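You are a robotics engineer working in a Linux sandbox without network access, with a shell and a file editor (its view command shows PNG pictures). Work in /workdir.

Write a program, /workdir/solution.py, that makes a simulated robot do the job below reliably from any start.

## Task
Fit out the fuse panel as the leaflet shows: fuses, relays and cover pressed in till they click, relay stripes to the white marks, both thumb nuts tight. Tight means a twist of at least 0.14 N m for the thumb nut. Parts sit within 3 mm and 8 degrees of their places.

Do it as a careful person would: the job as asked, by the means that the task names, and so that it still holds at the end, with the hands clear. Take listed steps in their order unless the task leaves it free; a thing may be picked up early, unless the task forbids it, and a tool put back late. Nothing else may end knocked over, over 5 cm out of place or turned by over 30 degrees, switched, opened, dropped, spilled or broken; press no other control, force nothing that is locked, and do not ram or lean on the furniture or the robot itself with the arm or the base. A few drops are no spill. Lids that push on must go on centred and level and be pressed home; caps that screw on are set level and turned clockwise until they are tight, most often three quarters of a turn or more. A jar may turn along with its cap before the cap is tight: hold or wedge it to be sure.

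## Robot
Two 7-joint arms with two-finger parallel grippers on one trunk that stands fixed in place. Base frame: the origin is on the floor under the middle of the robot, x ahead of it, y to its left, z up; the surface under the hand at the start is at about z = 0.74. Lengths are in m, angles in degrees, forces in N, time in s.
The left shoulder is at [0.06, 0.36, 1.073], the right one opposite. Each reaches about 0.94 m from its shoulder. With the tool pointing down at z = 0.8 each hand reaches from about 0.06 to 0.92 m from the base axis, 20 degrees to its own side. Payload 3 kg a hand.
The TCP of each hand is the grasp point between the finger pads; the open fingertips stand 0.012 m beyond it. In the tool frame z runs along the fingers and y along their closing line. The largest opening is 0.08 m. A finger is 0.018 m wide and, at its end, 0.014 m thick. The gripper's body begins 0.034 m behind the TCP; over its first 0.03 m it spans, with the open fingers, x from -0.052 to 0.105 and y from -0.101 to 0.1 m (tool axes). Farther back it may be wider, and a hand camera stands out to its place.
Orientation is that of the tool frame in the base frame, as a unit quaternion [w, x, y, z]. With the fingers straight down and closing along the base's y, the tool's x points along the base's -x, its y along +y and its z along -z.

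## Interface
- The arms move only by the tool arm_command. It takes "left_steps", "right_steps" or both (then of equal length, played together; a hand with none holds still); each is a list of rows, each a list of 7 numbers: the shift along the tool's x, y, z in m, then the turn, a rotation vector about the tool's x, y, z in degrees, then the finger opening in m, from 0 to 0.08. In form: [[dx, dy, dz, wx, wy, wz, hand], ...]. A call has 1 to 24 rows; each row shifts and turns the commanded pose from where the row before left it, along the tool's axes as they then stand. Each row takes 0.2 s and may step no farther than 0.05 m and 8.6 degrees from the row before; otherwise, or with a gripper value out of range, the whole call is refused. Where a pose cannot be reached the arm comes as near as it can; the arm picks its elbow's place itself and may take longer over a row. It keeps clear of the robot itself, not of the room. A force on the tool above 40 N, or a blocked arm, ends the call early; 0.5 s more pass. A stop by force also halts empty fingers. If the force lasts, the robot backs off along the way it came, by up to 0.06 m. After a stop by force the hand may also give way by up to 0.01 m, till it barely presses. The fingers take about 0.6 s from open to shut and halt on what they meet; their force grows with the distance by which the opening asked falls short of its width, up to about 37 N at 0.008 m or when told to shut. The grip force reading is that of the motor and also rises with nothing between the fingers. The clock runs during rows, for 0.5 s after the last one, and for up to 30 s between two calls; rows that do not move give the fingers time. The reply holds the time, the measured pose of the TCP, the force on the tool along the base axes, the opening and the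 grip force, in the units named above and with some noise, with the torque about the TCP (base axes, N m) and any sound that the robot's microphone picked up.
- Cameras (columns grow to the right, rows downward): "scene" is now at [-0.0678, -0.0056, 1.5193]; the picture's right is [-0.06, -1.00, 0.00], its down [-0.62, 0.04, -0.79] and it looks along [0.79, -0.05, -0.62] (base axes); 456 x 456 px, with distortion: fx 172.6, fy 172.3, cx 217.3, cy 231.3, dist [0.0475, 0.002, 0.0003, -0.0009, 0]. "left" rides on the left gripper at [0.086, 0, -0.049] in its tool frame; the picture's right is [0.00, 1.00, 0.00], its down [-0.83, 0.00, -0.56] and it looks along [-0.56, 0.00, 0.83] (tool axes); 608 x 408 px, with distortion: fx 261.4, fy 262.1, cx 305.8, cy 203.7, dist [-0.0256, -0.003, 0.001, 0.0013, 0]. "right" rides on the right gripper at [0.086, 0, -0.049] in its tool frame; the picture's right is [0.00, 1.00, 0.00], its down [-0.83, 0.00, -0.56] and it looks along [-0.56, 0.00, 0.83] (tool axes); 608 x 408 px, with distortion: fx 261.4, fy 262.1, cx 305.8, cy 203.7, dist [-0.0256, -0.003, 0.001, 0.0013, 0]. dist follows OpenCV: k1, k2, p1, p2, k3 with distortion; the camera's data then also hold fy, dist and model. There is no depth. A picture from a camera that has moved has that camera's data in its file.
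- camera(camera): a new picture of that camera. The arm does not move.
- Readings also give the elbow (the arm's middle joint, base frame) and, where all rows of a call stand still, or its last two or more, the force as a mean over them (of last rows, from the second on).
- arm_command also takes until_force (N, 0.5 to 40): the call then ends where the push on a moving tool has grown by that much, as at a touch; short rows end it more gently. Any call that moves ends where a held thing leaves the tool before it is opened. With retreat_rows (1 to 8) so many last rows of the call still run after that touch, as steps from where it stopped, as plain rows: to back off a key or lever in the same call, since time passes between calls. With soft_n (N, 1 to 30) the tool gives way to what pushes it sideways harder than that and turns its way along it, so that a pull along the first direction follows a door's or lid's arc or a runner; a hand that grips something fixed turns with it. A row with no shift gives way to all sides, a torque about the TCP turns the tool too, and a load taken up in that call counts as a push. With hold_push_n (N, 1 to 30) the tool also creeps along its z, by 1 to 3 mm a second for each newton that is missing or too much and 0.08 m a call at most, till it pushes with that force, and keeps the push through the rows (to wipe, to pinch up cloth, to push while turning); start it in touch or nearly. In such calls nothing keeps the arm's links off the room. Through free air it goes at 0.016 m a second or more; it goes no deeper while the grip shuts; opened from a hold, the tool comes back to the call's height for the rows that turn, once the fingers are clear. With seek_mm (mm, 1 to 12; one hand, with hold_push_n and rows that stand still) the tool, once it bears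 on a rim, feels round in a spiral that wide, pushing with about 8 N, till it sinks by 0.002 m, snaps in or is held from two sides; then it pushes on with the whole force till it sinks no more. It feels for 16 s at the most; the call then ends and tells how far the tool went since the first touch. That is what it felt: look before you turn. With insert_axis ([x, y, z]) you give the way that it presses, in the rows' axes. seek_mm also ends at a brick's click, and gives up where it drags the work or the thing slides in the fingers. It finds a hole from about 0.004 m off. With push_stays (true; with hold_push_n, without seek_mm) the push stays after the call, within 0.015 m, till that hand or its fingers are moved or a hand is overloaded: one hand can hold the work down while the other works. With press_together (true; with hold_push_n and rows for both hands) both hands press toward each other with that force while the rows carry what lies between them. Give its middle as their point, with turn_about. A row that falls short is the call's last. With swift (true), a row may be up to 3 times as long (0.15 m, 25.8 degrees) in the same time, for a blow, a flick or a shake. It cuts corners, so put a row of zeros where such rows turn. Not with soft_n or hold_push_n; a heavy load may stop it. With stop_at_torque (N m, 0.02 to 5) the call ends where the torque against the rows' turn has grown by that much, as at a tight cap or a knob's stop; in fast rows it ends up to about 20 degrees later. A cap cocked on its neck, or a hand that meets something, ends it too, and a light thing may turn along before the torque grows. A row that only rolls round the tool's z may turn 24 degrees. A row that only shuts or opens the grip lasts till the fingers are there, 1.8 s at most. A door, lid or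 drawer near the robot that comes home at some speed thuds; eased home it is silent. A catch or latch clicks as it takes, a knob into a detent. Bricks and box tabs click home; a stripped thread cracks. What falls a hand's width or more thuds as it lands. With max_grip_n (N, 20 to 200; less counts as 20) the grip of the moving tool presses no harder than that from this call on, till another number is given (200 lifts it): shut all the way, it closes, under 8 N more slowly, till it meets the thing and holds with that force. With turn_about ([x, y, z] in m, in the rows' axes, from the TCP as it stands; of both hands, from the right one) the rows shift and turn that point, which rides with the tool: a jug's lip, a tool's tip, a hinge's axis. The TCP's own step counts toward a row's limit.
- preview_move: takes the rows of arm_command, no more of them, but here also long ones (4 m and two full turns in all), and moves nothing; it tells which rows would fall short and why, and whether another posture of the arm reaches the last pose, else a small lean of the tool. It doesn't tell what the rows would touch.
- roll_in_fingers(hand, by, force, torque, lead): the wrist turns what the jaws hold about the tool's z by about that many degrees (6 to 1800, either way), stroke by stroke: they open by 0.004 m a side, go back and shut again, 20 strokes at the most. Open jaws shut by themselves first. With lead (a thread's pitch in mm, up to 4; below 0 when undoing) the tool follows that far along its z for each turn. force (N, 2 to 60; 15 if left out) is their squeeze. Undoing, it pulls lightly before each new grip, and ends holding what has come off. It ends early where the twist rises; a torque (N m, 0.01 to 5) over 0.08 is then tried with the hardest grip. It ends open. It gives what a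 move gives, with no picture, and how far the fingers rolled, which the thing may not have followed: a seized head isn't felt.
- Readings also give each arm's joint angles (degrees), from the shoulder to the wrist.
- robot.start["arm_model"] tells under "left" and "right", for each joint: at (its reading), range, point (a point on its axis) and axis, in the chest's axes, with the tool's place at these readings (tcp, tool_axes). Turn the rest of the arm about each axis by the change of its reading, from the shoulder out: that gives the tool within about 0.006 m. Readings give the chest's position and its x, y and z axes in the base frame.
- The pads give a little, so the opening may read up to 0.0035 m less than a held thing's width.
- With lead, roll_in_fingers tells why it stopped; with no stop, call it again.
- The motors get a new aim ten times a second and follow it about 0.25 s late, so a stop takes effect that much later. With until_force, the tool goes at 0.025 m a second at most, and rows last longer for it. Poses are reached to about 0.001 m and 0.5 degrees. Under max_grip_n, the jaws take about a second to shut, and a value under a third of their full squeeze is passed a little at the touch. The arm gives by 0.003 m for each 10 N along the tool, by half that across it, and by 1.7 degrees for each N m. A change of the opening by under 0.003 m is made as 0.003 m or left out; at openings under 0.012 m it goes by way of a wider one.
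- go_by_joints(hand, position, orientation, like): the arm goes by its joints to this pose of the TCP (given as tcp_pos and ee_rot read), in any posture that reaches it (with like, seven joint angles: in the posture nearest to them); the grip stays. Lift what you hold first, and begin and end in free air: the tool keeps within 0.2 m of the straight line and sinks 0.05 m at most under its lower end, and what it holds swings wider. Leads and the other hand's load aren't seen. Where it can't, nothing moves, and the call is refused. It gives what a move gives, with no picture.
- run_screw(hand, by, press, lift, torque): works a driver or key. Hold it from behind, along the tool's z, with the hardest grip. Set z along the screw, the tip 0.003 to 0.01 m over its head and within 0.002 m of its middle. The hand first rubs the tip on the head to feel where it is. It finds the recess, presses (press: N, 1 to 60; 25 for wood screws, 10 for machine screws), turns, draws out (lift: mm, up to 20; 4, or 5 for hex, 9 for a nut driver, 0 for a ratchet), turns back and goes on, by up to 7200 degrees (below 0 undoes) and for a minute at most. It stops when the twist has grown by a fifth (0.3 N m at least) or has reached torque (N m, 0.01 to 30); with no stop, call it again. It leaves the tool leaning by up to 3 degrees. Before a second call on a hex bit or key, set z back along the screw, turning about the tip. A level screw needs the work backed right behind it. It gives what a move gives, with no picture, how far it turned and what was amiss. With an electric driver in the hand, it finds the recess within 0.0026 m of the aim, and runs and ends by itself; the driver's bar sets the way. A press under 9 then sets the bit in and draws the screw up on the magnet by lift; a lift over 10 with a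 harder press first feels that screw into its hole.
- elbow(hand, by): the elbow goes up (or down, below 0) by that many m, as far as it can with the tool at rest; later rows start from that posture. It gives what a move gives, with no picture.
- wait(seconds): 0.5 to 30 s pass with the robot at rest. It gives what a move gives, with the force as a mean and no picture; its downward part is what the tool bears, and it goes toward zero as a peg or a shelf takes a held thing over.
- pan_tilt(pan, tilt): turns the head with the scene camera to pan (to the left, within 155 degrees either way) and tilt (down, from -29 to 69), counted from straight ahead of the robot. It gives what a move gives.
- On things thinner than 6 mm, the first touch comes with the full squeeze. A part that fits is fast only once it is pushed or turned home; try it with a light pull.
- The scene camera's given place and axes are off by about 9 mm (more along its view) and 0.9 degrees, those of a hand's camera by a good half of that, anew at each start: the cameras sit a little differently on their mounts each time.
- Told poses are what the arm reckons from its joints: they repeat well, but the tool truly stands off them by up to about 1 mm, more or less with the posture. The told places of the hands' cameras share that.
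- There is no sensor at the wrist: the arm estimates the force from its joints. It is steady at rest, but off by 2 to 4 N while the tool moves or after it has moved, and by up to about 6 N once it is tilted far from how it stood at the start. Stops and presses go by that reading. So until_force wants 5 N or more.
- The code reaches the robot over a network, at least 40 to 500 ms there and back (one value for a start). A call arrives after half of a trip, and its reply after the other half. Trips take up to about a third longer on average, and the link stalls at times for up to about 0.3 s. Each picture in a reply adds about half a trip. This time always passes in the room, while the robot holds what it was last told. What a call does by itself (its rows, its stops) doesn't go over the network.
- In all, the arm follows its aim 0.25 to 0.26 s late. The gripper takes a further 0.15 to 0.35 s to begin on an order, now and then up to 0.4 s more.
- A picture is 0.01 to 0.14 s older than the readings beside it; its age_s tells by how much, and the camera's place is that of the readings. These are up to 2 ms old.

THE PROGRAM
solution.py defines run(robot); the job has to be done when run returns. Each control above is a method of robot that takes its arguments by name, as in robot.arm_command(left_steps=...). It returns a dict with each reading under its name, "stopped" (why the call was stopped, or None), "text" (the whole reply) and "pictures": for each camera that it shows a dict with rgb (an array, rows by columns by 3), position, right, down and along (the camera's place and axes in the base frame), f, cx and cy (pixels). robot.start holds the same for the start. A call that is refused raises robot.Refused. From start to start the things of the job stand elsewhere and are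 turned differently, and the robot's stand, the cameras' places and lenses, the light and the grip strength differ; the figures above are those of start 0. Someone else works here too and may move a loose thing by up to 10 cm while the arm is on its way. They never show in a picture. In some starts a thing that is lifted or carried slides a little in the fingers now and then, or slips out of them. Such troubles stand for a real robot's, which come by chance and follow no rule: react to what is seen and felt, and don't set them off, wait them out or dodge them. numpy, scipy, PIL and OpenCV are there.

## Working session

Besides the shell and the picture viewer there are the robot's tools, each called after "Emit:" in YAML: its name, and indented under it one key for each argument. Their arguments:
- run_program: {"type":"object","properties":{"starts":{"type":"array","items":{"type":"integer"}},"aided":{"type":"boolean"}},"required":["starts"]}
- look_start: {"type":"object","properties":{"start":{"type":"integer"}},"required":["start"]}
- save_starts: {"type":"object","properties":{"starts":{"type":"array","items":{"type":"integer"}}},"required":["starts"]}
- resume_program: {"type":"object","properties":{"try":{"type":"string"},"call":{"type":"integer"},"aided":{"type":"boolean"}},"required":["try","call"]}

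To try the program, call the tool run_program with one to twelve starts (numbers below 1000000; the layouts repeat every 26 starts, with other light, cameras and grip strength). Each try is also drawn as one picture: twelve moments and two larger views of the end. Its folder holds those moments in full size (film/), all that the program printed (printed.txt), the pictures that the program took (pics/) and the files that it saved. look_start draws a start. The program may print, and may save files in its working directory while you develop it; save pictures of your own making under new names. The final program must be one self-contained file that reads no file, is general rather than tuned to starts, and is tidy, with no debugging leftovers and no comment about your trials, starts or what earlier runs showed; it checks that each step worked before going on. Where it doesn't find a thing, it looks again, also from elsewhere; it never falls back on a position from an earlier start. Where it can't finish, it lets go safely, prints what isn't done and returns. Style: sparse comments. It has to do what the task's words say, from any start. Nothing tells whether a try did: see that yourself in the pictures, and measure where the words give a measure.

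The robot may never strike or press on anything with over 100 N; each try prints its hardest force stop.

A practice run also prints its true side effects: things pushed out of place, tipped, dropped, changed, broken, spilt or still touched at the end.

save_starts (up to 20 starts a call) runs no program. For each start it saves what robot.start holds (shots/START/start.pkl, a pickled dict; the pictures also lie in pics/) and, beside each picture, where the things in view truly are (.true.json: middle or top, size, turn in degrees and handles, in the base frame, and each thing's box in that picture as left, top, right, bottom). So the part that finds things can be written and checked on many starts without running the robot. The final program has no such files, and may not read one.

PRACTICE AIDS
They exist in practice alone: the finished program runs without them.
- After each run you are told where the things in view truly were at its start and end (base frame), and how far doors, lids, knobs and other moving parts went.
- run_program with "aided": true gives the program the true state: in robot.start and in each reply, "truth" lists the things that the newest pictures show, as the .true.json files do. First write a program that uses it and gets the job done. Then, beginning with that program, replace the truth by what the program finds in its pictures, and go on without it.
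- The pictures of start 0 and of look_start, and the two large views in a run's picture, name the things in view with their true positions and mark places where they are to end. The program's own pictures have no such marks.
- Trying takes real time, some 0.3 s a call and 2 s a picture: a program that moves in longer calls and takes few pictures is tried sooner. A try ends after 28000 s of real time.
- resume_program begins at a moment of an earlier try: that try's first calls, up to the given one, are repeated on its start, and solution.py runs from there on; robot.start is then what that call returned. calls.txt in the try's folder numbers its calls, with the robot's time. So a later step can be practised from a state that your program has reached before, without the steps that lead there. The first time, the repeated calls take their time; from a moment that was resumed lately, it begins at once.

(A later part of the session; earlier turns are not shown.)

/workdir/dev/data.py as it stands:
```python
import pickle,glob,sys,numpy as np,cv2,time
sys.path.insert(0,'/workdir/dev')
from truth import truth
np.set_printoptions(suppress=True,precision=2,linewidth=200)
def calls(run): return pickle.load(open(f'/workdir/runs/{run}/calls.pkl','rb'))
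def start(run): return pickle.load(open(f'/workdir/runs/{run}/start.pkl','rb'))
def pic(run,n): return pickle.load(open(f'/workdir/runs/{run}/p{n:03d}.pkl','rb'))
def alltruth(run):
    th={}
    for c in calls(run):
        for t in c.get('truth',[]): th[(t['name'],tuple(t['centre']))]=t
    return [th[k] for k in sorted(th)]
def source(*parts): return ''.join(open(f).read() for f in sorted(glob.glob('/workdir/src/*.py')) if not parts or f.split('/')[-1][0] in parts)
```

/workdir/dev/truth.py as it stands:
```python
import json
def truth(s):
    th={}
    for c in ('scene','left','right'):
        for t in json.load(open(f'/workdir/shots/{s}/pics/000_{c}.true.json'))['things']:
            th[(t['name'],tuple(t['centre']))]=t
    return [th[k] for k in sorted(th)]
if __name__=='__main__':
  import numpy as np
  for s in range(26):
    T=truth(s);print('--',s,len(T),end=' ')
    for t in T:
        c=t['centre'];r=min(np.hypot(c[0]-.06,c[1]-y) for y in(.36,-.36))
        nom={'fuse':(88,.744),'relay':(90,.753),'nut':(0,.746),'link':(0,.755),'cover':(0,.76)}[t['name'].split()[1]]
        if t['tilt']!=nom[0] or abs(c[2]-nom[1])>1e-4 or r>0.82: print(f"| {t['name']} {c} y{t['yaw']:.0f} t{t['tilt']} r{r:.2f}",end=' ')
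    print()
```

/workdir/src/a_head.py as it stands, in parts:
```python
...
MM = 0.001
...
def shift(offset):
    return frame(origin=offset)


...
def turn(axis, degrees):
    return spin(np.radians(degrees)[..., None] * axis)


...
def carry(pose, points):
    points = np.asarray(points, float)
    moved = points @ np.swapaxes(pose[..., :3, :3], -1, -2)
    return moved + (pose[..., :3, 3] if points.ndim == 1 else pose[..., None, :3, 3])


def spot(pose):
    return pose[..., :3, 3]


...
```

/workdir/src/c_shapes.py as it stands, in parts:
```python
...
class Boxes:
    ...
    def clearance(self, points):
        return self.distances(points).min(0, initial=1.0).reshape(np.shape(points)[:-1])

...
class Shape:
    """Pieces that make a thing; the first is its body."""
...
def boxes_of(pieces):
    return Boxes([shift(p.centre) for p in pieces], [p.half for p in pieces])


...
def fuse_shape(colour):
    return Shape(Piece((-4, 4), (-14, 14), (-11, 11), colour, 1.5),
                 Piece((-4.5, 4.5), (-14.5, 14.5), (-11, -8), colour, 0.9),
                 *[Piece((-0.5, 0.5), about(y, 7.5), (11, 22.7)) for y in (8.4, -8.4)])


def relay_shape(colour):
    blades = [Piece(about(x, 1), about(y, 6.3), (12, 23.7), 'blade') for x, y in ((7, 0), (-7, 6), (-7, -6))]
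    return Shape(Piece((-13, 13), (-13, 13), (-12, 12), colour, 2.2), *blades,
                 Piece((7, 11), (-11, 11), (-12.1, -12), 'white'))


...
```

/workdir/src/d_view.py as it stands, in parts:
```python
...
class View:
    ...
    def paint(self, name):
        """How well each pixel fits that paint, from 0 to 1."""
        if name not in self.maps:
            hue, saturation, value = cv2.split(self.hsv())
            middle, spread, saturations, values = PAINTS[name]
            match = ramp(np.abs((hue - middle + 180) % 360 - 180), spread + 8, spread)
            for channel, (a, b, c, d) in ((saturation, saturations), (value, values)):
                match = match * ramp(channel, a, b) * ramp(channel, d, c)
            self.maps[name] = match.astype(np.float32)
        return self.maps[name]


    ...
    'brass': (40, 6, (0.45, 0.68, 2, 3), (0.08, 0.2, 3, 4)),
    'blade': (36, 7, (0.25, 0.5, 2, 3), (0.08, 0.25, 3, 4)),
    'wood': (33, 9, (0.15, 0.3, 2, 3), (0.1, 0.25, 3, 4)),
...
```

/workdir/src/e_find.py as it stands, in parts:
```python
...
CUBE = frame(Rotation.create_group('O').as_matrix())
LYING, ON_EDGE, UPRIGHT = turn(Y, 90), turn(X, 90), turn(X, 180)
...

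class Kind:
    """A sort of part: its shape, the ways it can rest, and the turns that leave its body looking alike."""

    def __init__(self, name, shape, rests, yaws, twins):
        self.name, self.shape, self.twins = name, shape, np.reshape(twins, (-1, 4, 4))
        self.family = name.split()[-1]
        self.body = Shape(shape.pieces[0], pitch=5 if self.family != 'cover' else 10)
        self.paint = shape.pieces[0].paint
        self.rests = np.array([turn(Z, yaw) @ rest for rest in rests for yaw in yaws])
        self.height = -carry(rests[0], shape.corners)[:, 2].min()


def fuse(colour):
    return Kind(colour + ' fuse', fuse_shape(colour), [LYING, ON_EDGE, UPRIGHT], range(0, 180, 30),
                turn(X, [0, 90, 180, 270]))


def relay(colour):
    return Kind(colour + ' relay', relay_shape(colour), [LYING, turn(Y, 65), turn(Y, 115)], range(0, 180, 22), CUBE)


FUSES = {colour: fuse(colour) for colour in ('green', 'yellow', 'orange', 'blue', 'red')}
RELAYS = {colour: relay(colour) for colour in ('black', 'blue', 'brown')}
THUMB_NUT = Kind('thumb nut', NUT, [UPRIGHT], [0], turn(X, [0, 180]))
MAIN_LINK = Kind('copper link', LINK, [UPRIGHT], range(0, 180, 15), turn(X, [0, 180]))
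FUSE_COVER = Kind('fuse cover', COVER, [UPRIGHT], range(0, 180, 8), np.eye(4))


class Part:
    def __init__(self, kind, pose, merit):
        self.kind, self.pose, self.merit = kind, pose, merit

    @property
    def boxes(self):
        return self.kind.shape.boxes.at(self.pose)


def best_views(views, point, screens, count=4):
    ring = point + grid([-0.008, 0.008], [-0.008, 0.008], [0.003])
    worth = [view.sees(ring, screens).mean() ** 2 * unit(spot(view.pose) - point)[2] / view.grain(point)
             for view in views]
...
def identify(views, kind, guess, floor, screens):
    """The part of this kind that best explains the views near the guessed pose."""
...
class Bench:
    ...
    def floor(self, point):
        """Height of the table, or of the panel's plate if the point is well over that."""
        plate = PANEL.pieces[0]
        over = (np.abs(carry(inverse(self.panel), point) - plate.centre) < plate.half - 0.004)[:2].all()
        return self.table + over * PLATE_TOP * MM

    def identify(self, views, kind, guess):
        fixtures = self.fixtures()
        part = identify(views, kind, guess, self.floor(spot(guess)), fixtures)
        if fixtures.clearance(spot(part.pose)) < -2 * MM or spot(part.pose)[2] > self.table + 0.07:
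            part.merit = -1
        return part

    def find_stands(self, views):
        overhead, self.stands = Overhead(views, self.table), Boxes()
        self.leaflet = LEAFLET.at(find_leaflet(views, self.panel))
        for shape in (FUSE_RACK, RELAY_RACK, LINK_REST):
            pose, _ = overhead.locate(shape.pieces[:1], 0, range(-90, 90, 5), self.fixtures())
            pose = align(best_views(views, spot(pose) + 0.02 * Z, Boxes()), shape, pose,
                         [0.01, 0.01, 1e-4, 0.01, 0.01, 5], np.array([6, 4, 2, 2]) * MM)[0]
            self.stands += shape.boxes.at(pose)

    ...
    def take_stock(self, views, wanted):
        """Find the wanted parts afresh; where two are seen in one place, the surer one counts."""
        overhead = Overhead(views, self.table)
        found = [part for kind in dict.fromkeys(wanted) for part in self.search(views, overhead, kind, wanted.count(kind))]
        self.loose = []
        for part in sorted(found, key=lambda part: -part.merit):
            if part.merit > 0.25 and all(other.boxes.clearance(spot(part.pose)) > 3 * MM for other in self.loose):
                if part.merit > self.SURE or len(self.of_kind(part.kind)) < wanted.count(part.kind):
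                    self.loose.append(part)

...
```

View /workdir/tmp/m.png

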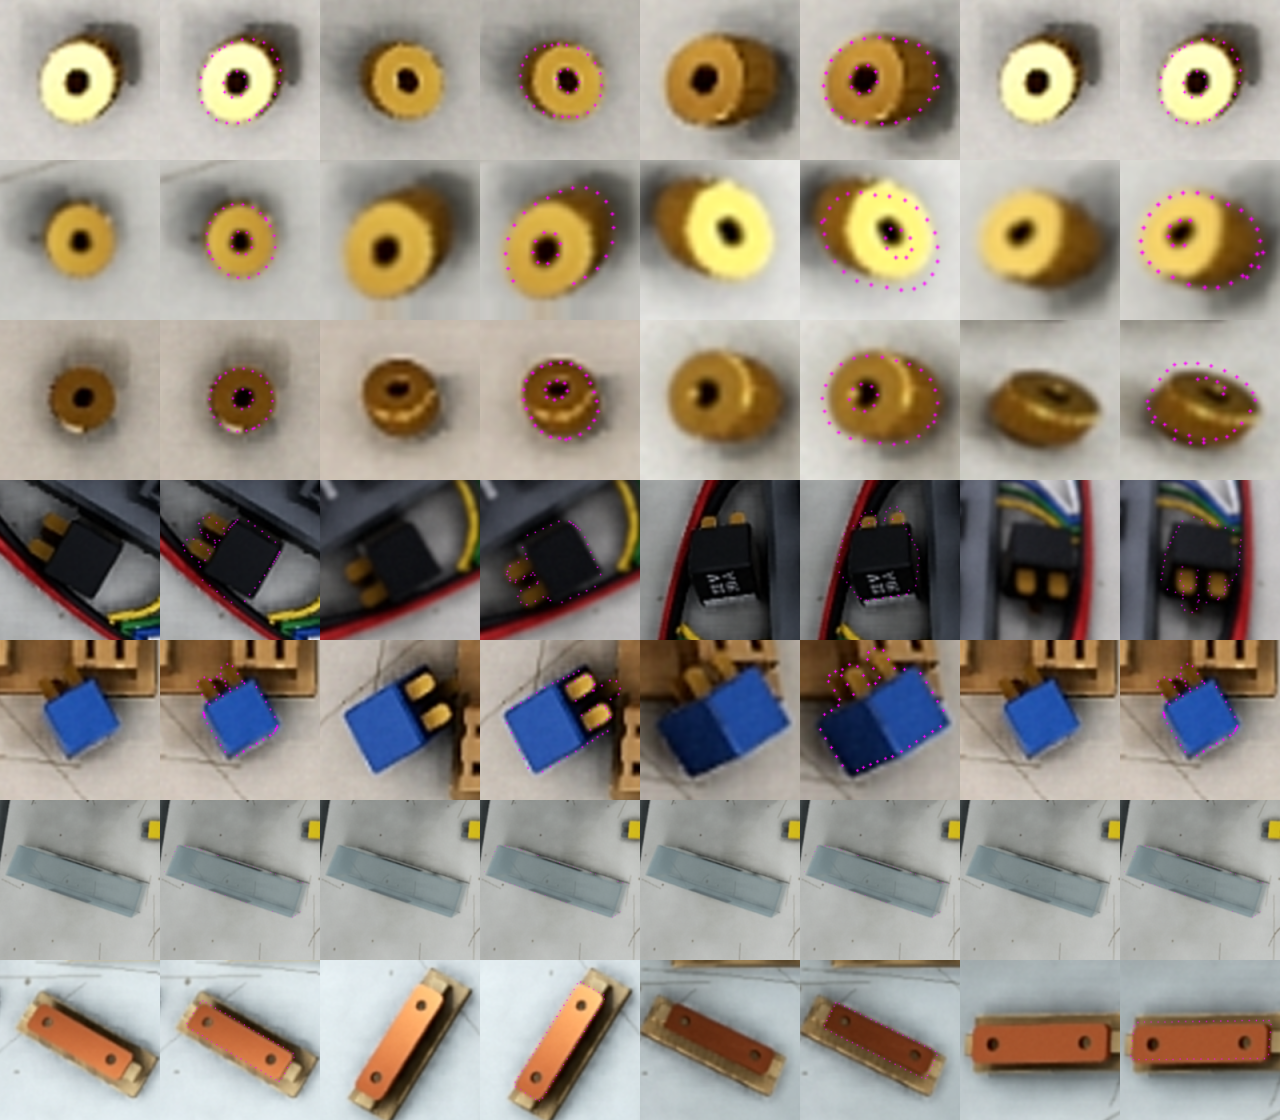

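```bash
cd /workdir && python3 - <<'E'
p='src/d_view.py'; s=open(p).read()
s=s.replace('''            self.maps[name] = match.astype(np.float32)
''','''            self.maps[name] = np.maximum(match, self.paint('glint') if name == 'brass' else 0).astype(np.float32)
''')
s=s.replace('''    'blade': (36''','''    'glint': (52, 10, (0.15, 0.28, 0.6, 0.75), (0.95, 1.1, 3, 4)),
    'blade': (36''')
open(p,'w').write(s)

p='src/e_find.py'; s=open(p).read()
old=s[s.index('class Kind'):s.index('class Part')]
new='''class Kind:
    """A sort of part.

    rests, yaws: the ways it can lie. twins: turns that leave its body looking alike.
    alike: turns that leave it fitting. downs: its axes that may point down when it is put aside.
    grips: frames with y along a line that the jaws can close on, and the half size of what they meet.
    """

    def __init__(self, name, shape, rests, yaws, twins, alike, downs, grips):
        self.name, self.family, self.shape = name, name.split()[-1], shape
        self.twins, self.alike = np.reshape(twins, (-1, 4, 4)), np.reshape(alike, (-1, 4, 4))
        self.downs, self.grips = np.array(downs), grips
        self.body = Shape(shape.pieces[0], pitch=10 if self.family == 'cover' else 5)
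        self.paint, self.half = shape.pieces[0].paint, shape.pieces[0].half
        self.rests = np.array([turn(Z, yaw) @ rest for rest in rests for yaw in yaws])
        self.height = -carry(rests[0], shape.corners)[:, 2].min()


def plug_grips(shape):
    x, y, z = shape.pieces[0].half
    blades = 5.85 * MM
    return [(np.eye(4), (x, y, z)), (turn(Z, 90), (y, x, z)),
            (shift(blades * Z) @ ON_EDGE, (0.55 * x, z + blades, 0.55 * y))]


def fuse(colour):
    shape = fuse_shape(colour)
    return Kind(colour + ' fuse', shape, [LYING, ON_EDGE, UPRIGHT], range(0, 180, 30), turn(X, [0, 90, 180, 270]),
                turn(Z, [0, 180]), [X, -X], plug_grips(shape))


def relay(colour):
    shape = relay_shape(colour)
    return Kind(colour + ' relay', shape, [LYING, turn(Y, 65), turn(Y, 115)], range(0, 180, 22), CUBE,
                np.eye(4), [X, -X, Y, -Y], plug_grips(shape))


FUSES = {colour: fuse(colour) for colour in ('green', 'yellow', 'orange', 'blue', 'red')}
RELAYS = {colour: relay(colour) for colour in ('black', 'blue', 'brown')}
THUMB_NUT = Kind('thumb nut', NUT, [UPRIGHT, LYING], range(0, 180, 30), turn(X, [0, 180]),
                 turn(Z, np.arange(0, 360, 20)), [Z],
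                 [(turn(Z, yaw), (0.006, 0.0102, 0.0045)) for yaw in range(0, 180, 20)]
                 + [(shift(2 * MM * Z) @ ON_EDGE, (0.006, 0.0065, 0.006))])
MAIN_LINK = Kind('copper link', LINK, [UPRIGHT], [0], np.eye(4), turn(Z, [0, 180]), [Z],
                 [(np.eye(4), LINK.pieces[0].half)])
FUSE_COVER = Kind('fuse cover', COVER, [UPRIGHT], [0], np.eye(4), turn(Z, [0, 180]), [Z],
                  [(np.eye(4), COVER.pieces[0].half)])


'''
s=s.replace(old,new)
old=s[s.index('    def identify(self'):s.index('    def find_stands')]
new='''    def identify(self, views, kind, guess):
        fixtures = self.fixtures()
        part = identify(views, kind, guess, self.floor(spot(guess)), fixtures)
        centre = spot(part.pose)
        if fixtures.clearance(centre) < -2 * MM or centre[2] > self.table + 0.07:
            part.merit = -1
        if boxes_of([p for p in PANEL.pieces if p.paint == kind.paint]).at(self.panel).clearance(centre) < 0.012:
            part.merit -= 0.45
        return part

'''
s=s.replace(old,new)
s=s.replace("key=lambda part: -part.merit):\n            if part.merit > 0.25","key=lambda part: -part.merit * (1.7 if part.kind.family == 'relay' else 1)):\n            if part.merit > 0.25")
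open(p,'w').write(s)
E
(python3 dev/find_test.py 0 1 2 3 4 5 > tmp/a.txt 2>&1 &  python3 dev/find_test.py 6 7 8 9 10 11 > tmp/b.txt 2>&1; wait); cat tmp/a.txt tmp/b.txt; grep -rh "heard" runs/0*/printed.txt | head -5; grep -h "stopped\|stop" runs/0*/printed.txt | cut -c1-260 | sort | uniq | head -12; cat runs/008_start0/calls.txt | head -30
```

```text
0 16 16 17s leaf [960.   6.] 1.9 fuse cover 0.53 d2.4 [669. 389. 758.]
1 17 16 16s leaf [984. -36.] -3.9 black relay 0.50 d590.0 [733. 647. 775.]
2 16 16 19s leaf [945. -31.] 3.9 fuse cover 0.60 d8.6 [940. 329. 762.]
3 16 16 15s leaf [919. -73.] -0.1 blue relay 0.68 d3.5 [528. -65. 756.] | black relay 0.48 d2.9 [758. -24. 755.] | fuse cover 0.58 d0.9 [810. 295. 760.] | copper link 0.55 d1.2 [ 600. -243.  756.]
4 16 16 15s leaf [ 964. -141.] -1.2 fuse cover 0.60 d3.3 [758. 201. 759.]
5 16 16 16s leaf [964.  16.] -1.1 blue relay 0.86 d3.1 [822. -96. 754.]
6 16 16 17s leaf [933.  32.] -1.1 
7 16 16 16s leaf [959.   4.] -0.1 orange fuse 1.02 d4.7 [656. 172. 751.] | fuse cover 0.52 d2.6 [932. 302. 760.]
8 16 16 16s leaf [959. -66.] -0.6 fuse cover 0.59 d2.6 [872. 198. 759.]
9 16 16 17s leaf [951.  38.] -1.9 
10 16 16 17s leaf [1009.  -37.] -0.0 fuse cover 0.55 d0.9 [795. 319. 760.]
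11 16 16 18s leaf [947. -61.] -6.0 thumb nut 0.65 d3.2 [ 771. -126.  749.]
   >> heard: snap
RAW {'hold_push_n': 25, 'insert_axis': [0.13917310096006544, 3.0902636218869226e-17, 0.9902680687415703]} [0.708, 0.0539, 0.7985] [-6.7, 3.5, 24.9] [0.13, 0.32, -0.09] 39.7 heard: snap
RAW {'hold_push_n': 25} [0.63, -0.0247, 0.7945] [-6.8, 6.0, 24.7] [0.09, 0.41, -0.12] 137.0 heard: snap
   >> stopped in row 5 (right hand): the force on the tool changed by as much as was asked; the commanded pose now lies on the row's line, as far along as the tool got
   >> stopped in row 7 (left hand): the force on the tool changed by as much as was asked; the commanded pose now lies on the row's line, as far along as the tool got
   >> stopped in row 8 (left hand): the force on the tool changed by as much as was asked; the commanded pose now lies on the row's line, as far along as the tool got
   >> stopped in row 8 (right hand): the force on the tool changed by as much as was asked; the commanded pose now lies on the row's line, as far along as the tool got
RAW ['hold_push_n', 'stop_at_torque', 'turn_about'] [0.6392, -0.1659, 0.7931] [0.4, -5.1, 6.5] [0.16, 0.25, -0.06] 0.0188 84.5 88.3 
RAW {'hold_push_n': 5, 'stop_at_torque': 0.15} [0.6339, -0.1715, 0.7868] [6.5, -3.7, -3.8] [0.34, 0.42, 0.17] 0.0188 118.9 86.8 right hand out of reach, approached as far as the arm can: row 2 (row 2: joint 7 at its end (1 is at the shoulder); short by 0.0 m a
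RAW {'hold_push_n': 5, 'stop_at_torque': 0.15} [0.638, -0.1646, 0.794] [6.7, 1.7, 2.3] [-0.04, 0.33, 0.11] 0.0201 66.1 83.1 
RAW {'hold_push_n': 5, 'stop_at_torque': 0.15} [0.641, -0.1644, 0.7935] [11.4, 3.7, 4.2] [0.04, 0.02, 0.09] 0.0201 118.9 85.1 
RAW {'until_force': 8} [0.6339, -0.1715, 0.7868] [6.2, -2.4, -0.3] [0.24, 0.27, 0.2] 0.0188 119.1 88.5 stops so far: 1, the hardest at 55 N | stopped in row 3 (right hand): the force on the tool changed by as much as was asked; the commanded pose now lies on t
RAW {} [0.6339, -0.1715, 0.7868] [6.5, -2.6, -0.8] [0.24, 0.28, 0.19] 0.0188 119.1 90.5 stops so far: 1, the hardest at 55 N
ROLL 101.7 [0.6375, -0.1671, 0.7951] [0.7, 0.1, 0.5] 0.0 -44.8 fingers rolled: 0.0 | strokes: 0 | stopped: the jaws are shut, and hold nothing
ROLL 104.3 [0.6375, -0.1671, 0.7951] [0.6, 0.1, 0.4] 0.0 -44.8 fingers rolled: 0.0 | strokes: 0 | stopped: the jaws are shut, and hold nothing
1 2.2 s go_by_joints
2 3.6 s arm_command
3 3.8 s camera
4 5.5 s arm_command
5 5.8 s camera
6 7.8 s arm_command
7 9.2 s arm_command
8 9.5 s camera
9 14.0 s go_by_joints
10 17.6 s go_by_joints
11 19.1 s arm_command
12 19.4 s camera
13 19.8 s camera
14 21.5 s arm_command
15 21.8 s camera
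16 23.8 s arm_command
17 25.2 s arm_command
18 26.3 s arm_command
19 26.6 s camera
20 29.4 s go_by_joints
21 33.2 s go_by_joints
22 34.3 s arm_command
23 34.6 s camera
24 37.0 s arm_command
25 39.7 s arm_command
26 40.0 s camera
27 42.4 s arm_command
28 43.5 s arm_command
29 43.7 s camera
30 46.6 s go_by_joints
```

```bash
cd /workdir
python3 - <<'E'
import sys; sys.path.insert(0,'dev')
from data import *
c=calls('013_start0'); print([k for k in c[2]]); print(c[2]['text'])
st=start('013_start0'); print(st['arm_model']['left']['range'],st['arm_model']['right']['range'])
import glob,pickle
for f in sorted(glob.glob('runs/008_start0/*.pkl'))[:3]: print(f)
E
grep -h "snap" -B6 -A2 runs/007_start0/printed.txt | cut -c1-220 | head -30; grep -n "link" -i dev/x5.py dev/x4.py | head; cat runs/008_start0/printed.txt | cut -c1-200 | sed -n 1,70p
```

```text
['stopped', 'text', 'time_s', 'left_tcp_pos', 'left_ee_rot', 'left_force', 'left_mean force', 'left_moment', 'left_grip_width', 'left_grip_force', 'left_joint angles', 'left_elbow', 'right_tcp_pos', 'right_ee_rot', 'right_force', 'right_mean force', 'right_moment', 'right_grip_width', 'right_grip_force', 'right_joint angles', 'right_elbow', "left joints allow a turn about the tool's z of", 'chest position', 'chest axes', 'head pan, tilt', 'truth', 'call', 'args']
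time_s: 4.1
left_tcp_pos: [0.5163, 0.139, 1.0143]
left_ee_rot: [-0.175, -0.001, 0.984, -0.001]
left_force: [0.4, -0.6, 1.1]
left_mean force: [0.43, -0.7, 1.16]
left_moment: [-0.05, 0.09, -0.11]
left_grip_width: 0.0799
left_grip_force: 0.1
left_joint angles: [18.1, 7.2, 5.0, 115.7, 7.5, 75.8, 20.3]
left_elbow: [0.173, 0.315, 1.3759]
right_tcp_pos: [0.4197, -0.4203, 1.0196]
right_ee_rot: [0.001, -0.002, 1.0, -0.001]
right_force: [2.0, -0.5, -0.5]
right_mean force: [2.06, -0.49, -0.48]
right_moment: [0.23, 0.27, 0.19]
right_grip_width: 0.0799
right_grip_force: 0.1
right_joint angles: [-5.3, -29.1, -4.2, 155.7, -2.7, 53.2, -7.6]
right_elbow: [-0.022, -0.3581, 1.389]
left joints allow a turn about the tool's z of: [230.0, -100.0]
chest position: [-0.0, -0.0001, 1.0728]
chest axes: [[1.0, 0.0, 0.0], [0.0, 1.0, 0.0], [0.0, 0.0, 1.0]]
head pan, tilt: [-3.3, 38.1]
[[-164.0, 164.0], [-99.0, 99.0], [-164.0, 164.0], [6.0, 174.0], [-164.0, 164.0], [-33.0, 179.0], [-209.0, 119.0]] [[-164.0, 164.0], [-99.0, 99.0], [-164.0, 164.0], [6.0, 174.0], [-164.0, 164.0], [-33.0, 179.0], [-209.0, 119.0]]
runs/008_start0/c0.pkl
runs/008_start0/c1.pkl
runs/008_start0/c2.pkl
right err mm [0.   0.92 2.03] deg [ 0.03 -0.26  0.23] F [2.6, 0.5, 3.7] w 0.0281 t 47.9 q [54, 47, -23, 95, 36, 41, -79]
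right err mm [-0.1   0.62  3.13] deg [ 0.03 -0.26  0.23] F [1.8, 0.3, 5.9] w 0.0281 t 48.9 q [54, 47, -23, 95, 36, 41, -79]
right err mm [-0.1   0.72  4.23] deg [ 0.11 -0.18  0.23] F [0.8, -0.4, 8.2] w 0.0281 t 49.9 q [54, 47, -23, 95, 36, 41, -79]
right err mm [0.2  0.62 5.53] deg [ 0.11 -0.18  0.23] F [0.0, -1.0, 10.4] w 0.0281 t 50.9 q [53, 47, -23, 95, 36, 41, -79]
right err mm [0.5  0.62 6.73] deg [ 0.11 -0.18  0.23] F [-0.6, -1.6, 12.4] w 0.0281 t 51.8 q [53, 47, -23, 94, 36, 41, -79]
right err mm [0.9  0.42 5.43] deg [ 0.11 -0.18  0.23] F [0.7, -1.9, 10.7] w 0.0281 t 52.8 q [53, 48, -22, 94, 36, 41, -80]
   >> heard: snap
right err mm [0.9  0.42 7.43] deg [ 0.19 -0.09  0.16] F [1.5, -1.9, 12.8] w 0.0281 t 53.8 q [53, 48, -22, 94, 36, 41, -80]
   truth ([0.63, 0.03, 0.779], 90.0, 3, [0.761, 0.796])
dev/x5.py:26:    # link
dev/x5.py:30:    b.move('right',s+Z*.07,R); b.move('right',s+Z*.027,R); b.shot('right','k3'); b.truth('copper link',s)
dev/x5.py:31:    b.move('right',s+Z*.003,step=.003,until_force=6); b.shot('right','k4'); b.truth('copper link',s)
dev/x5.py:32:    b.hand('right',.035); b.move('right',s+Z*.07); b.shot('right','k5'); b.truth('copper link',s)
GBJ right 2.2 [ 0.2 -1.  -0.2] [-5.7, 33.3, -1.8, 111.9, 1.7, 34.9, 14.4] 
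right grip 0.045 0.0449 0.1 [2.6, 0.5, 0.2] 
right err mm [0.36 0.13 0.3 ] deg [0.02 0.11 0.04] F [0.5, 0.3, -0.1] w 0.0449 t 5.5 q [-6, 41, -2, 110, 2, 29, 14]
right grip 0.0 0.0261 36.4 [0.6, 0.5, -0.1] 
right err mm [-0.14  0.33 -0.1 ] deg [-0.07  0.25 -0.07] F [0.5, 0.1, -1.0] w 0.0261 t 9.2 q [-5, 29, -2, 113, 2, 39, 15]
GBJ right 4.8 [0.1 0.  0. ] [-18.6, 30.3, 57.2, 133.5, 70.8, 13.8, -128.1] 
GBJ left 3.6 [ 0.1 -0.1  0.5] [-59.1, 53.8, 78.8, 148.4, 0.2, 6.8, -82.7] 
left grip 0.045 0.0449 0.1 [0.1, -0.4, 0.3] 
left err mm [-0.1   0.43 -0.23] deg [-0.02 -0.04  0.11] F [0.8, 0.4, -0.9] w 0.0449 t 21.5 q [-46, 57, 71, 144, 0, 0, -83]
left grip 0.0 0.0251 37.6 [-0.3, 0.3, -1.4] 
right grip 0.045 0.0449 0.0 [2.2, 1.0, -0.1] 
right err mm [-0.5  -0.24 -0.56] deg [-0.21  0.16  0.24] F [1.7, 1.1, -0.5] w 0.0449 t 26.3 q [-26, 19, 60, 138, 70, 23, -125]
GBJ right 3.1 [ 0.1 -0.3 -0.3] [2.5, -1.4, 11.6, 145.7, 0.4, 35.8, -83.4] 
GBJ left 3.8 [ 0.2  0.5 -0.1] [22.4, 41.3, 2.1, 89.0, 7.9, 46.9, -71.4] 
left err mm [0.1  0.18 0.13] deg [0.05 0.01 0.08] F [2.0, -0.2, 0.9] w 0.0251 t 34.3 q [22, 47, 3, 88, 8, 42, -72]
   truth ([0.707, 0.053, 0.795], -90.0, 0, [0.777, 0.813])
stopped stopped in row 7 (left hand): the force on the tool changed by as much as was asked; the commanded pose now lies on the row's line, as far along as the tool got
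left err mm [ 1.   -0.02 15.03] deg [0.05 0.01 0.08] F [1.6, -1.3, 0.6] w 0.0251 t 37.0 q [22, 48, 3, 88, 8, 41, -72]
   >> stopped in row 7 (left hand): the force on the tool changed by as much as was asked; the commanded pose now lies on the row's line, as far along as the tool got
   truth ([0.708, 0.053, 0.784], -90.0, 0, [0.766, 0.802])
RAW {'hold_push_n': 25, 'insert_axis': [0.13917310096006544, 3.0902636218869226e-17, 0.9902680687415703]} [0.708, 0.0539, 0.7985] [-6.7, 3.5, 24.9] [0.13, 0.32, -0.09] 39.7 heard: snap
   truth ([0.708, 0.053, 0.778], -90.0, 0, [0.76, 0.796])
left grip 0.045 0.0452 0.0 [1.5, -0.7, 1.5] 
FAR 
left err mm [ -0.9   -0.02 -12.57] deg [ 0.13  0.24 -0.1 ] F [-0.1, -0.8, 3.8] w 0.0452 t 43.5 q [22, 46, 3, 88, 7, 43, -72]
   truth ([0.708, 0.053, 0.778], -90.0, 0, [0.76, 0.796])
GBJ left 3.1 [-0.4  0.5  0.1] [2.3, -3.5, -1.1, 148.2, 0.3, 35.3, 0.9] 
right err mm [-0.9  0.1  0.6] deg [-0.1   0.24  0.06] F [1.4, -0.8, 1.1] w 0.0399 t 48.1 q [5, 23, 9, 134, -9, 24, -76]
right err mm [ 0.  -0.3  0.3] deg [-0.01  0.16  0.06] F [0.8, -1.0, 0.3] w 0.0399 t 49.9 q [6, 30, 7, 132, -11, 19, -74]
right grip 0 0.0191 37.8 [0.6, -1.1, 0.2] 
right err mm [ 0.  -0.4 -0.8] deg [-0.01  0.16 -0.03] F [2.4, 0.3, -0.5] w 0.0191 t 52.9 q [3, 18, 11, 135, -7, 28, -77]
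right err mm [-0.5  0.6 -0.3] deg [0.   0.   0.34] F [1.8, -1.0, 0.2] w 0.0191 t 57.2 q [23, 33, -5, 108, 5, 39, 14]
right err mm [-0.2 -0.6 -0.7] deg [0.   0.   0.23] F [1.2, -0.6, -1.4] w 0.0191 t 58.3 q [24, 38, -6, 107, 7, 35, 13]
   truth ([0.664, -0.167, 0.789], -90.0, 0, [0.787, 0.791])
stopped stopped in row 8 (right hand): the force on the tool changed by as much as was asked; the commanded pose now lies on the row's line, as far along as the tool got
right err mm [0.2 0.4 8.7] deg [0.   0.   0.23] F [1.9, -1.0, -2.0] w 0.0191 t 61.1 q [24, 40, -6, 106, 7, 34, 13]
   >> stopped in row 8 (right hand): the force on the tool changed by as much as was asked; the commanded pose now lies on the row's line, as far along as the tool got
   truth ([0.665, -0.166, 0.775], -90.0, 0, [0.773, 0.776])
right grip 0.035 0.035 0.1 [2.1, -0.8, -1.5] 
right err mm [-0.7 -0.5 -0.1] deg [0.   0.   0.11] F [2.2, -0.4, -1.1] w 0.035 t 64.1 q [24, 33, -7, 108, 6, 39, 14]
   truth ([0.664, -0.166, 0.77], -90.0, 0, [0.769, 0.772])
right err mm [-1.1 -0.3  0.9] deg [ 0.34  0.11 -0.11] F [2.6, -0.1, -0.6] w 0.035 t 66.5 q [10, 15, -10, 142, 8, 23, -6]
right err mm [-0.9 -0.1  0.6] deg [ 0.11  0.23 -0.11] F [1.1, 0.2, 0.1] w 0.0403 t 68.2 q [8, 24, -7, 141, 11, 16, -8]
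right err mm [-2.  -0.2  0.7] deg [ 0.23  0.23 -0.11] F [1.4, -0.2, 1.2] w 0.0403 t 69.8 q [7, 27, -6, 140, 12, 14, -9]
right grip 0 0.0201 37.5 [1.5, 0.0, 1.0] 
right err mm [-1.2 -0.3  0.5] deg [ 0.11  0.34 -0.11] F [0.4, -0.3, -0.5] w 0.0201 t 72.7 q [11, 12, -11, 143, 6, 26, -5]
right err mm [-0.7  0.6  0.3] deg [ 0.11  0.23 -0.11] F [0.5, -0.7, 0.2] w 0.0201 t 74.9 q [23, 29, -5, 114, 4, 37, 16]
right err mm [-0.5  0.1  0.9] deg [ 0.23  0.11 -0.11] F [1.6, 0.3, 0.9] w 0.0201 t 75.9 q [25, 34, -6, 113, 7, 33, 14]
   truth ([0.64, -0.168, 0.795], -87.0, 0, [0.788, 0.801])
stopped stopped in row 5 (right hand): the force on the tool changed by as much as was asked; the commanded pose now lies on the row's line, as far along as the tool got
right err mm [-0.1  0.   7.7] deg [ 0.11  0.11 -0.23] F [2.2, 0.2, -2.5] w 0.0188 t 78.0 q [24, 35, -6, 113, 7, 32, 14]
   >> stopped in row 5 (right hand): the force on the tool changed by as much as was asked; the commanded pose now lies on the row's line, as far along as the tool got
   truth ([0.639, -0.167, 0.784], -68.0, 0, [0.778, 0.791])
ROLL 98.9 [0.6375, -0.1671, 0.7951] [0.7, 0.1, 0.5] 0.0 -44.8 fingers rolled: 110.0 | strokes: 2 | stopped: the grip shut on nothing
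   truth ([0.611, -0.266, 0.746], 83.0, 180, [0.74, 0.753])
ROLL 101.7 [0.6375, -0.1671, 0.7951] [0.7, 0.1, 0.5] 0.0 -44.8 fingers rolled: 0.0 | strokes: 0 | stopped: the jaws are shut, and hold nothing
   truth ([0.611, -0.266, 0.746], 83.0, 180, [0.74, 0.753])
ROLL 104.3 [0.6375, -0.1671, 0.7951] [0.6, 0.1, 0.4] 0.0 -44.8 fingers rolled: 0.0 | strokes: 0 | stopped: the jaws are shut, and hold nothing
   truth ([0.611, -0.266, 0.746], 83.0, 180, [0.74, 0.753])
ROLL 107.0 [0.6375, -0.1671, 0.7951] [0.6, 0.2, 0.5] 0.0 -44.8 fingers rolled: 0.0 | strokes: 0 | stopped: the jaws are shut, and hold nothing
   truth ([0.611, -0.266, 0.746], 83.0, 180, [0.74, 0.753])
right err mm [-0.5 -0.3  0.3] deg [ 0.09  0.07 -0.  ] F [1.8, -0.3, 0.2] w 0.035 t 108.6 q [8, 27, 11, 114, -8, 39, -46]
right err mm [-0.2 -0.5 -0.1] deg [ 0.16 -0.03  0.09] F [2.7, -0.8, -0.8] w 0.035 t 110.9 q [-5, -8, 7, 147, 2, 40, -70]
left grip 0.07 0.07 0.0 [1.6, -2.5, 0.8] 
left err mm [ 0.2 -0.1 -0.7] deg [-0.22  0.35 -0.21] F [0.9, -1.9, 1.0] w 0.07 t 113.8 q [-1, 20, -2, 125, 2, 36, -7]
left err mm [ 0.4 -0.6 -1. ] deg [-0.16  0.32 -0.16] F [-0.5, -1.7, -1.7] w 0.07 t 117.2 q [-14, 31, 12, 107, -9, 43, -87]
left err mm [ 0.6 -0.5  0.3] deg [-0.33  0.35 -0.21] F [1.8, -2.0, 0.7] w 0.07 t 120.6 q [1, 30, -3, 114, 3, 37, -8]
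left err mm [ 0.4 -1.1  0. ] deg [-0.33  0.35 -0.44] F [1.4, -0.1, 1.8] w 0.07 t 122.6 q [0, 38, -3, 112, 4, 30, -8]
left grip 0 0.0455 36.8 [2.5, 0.4, 1.5] 
left err mm [-0.3 -0.7 -0.3] deg [-0.21  0.58 -0.44] F [1.7, 0.3, 0.6] w 0.0455 t 126.5 q [1, 26, -3, 114, 3, 40, -8]
```

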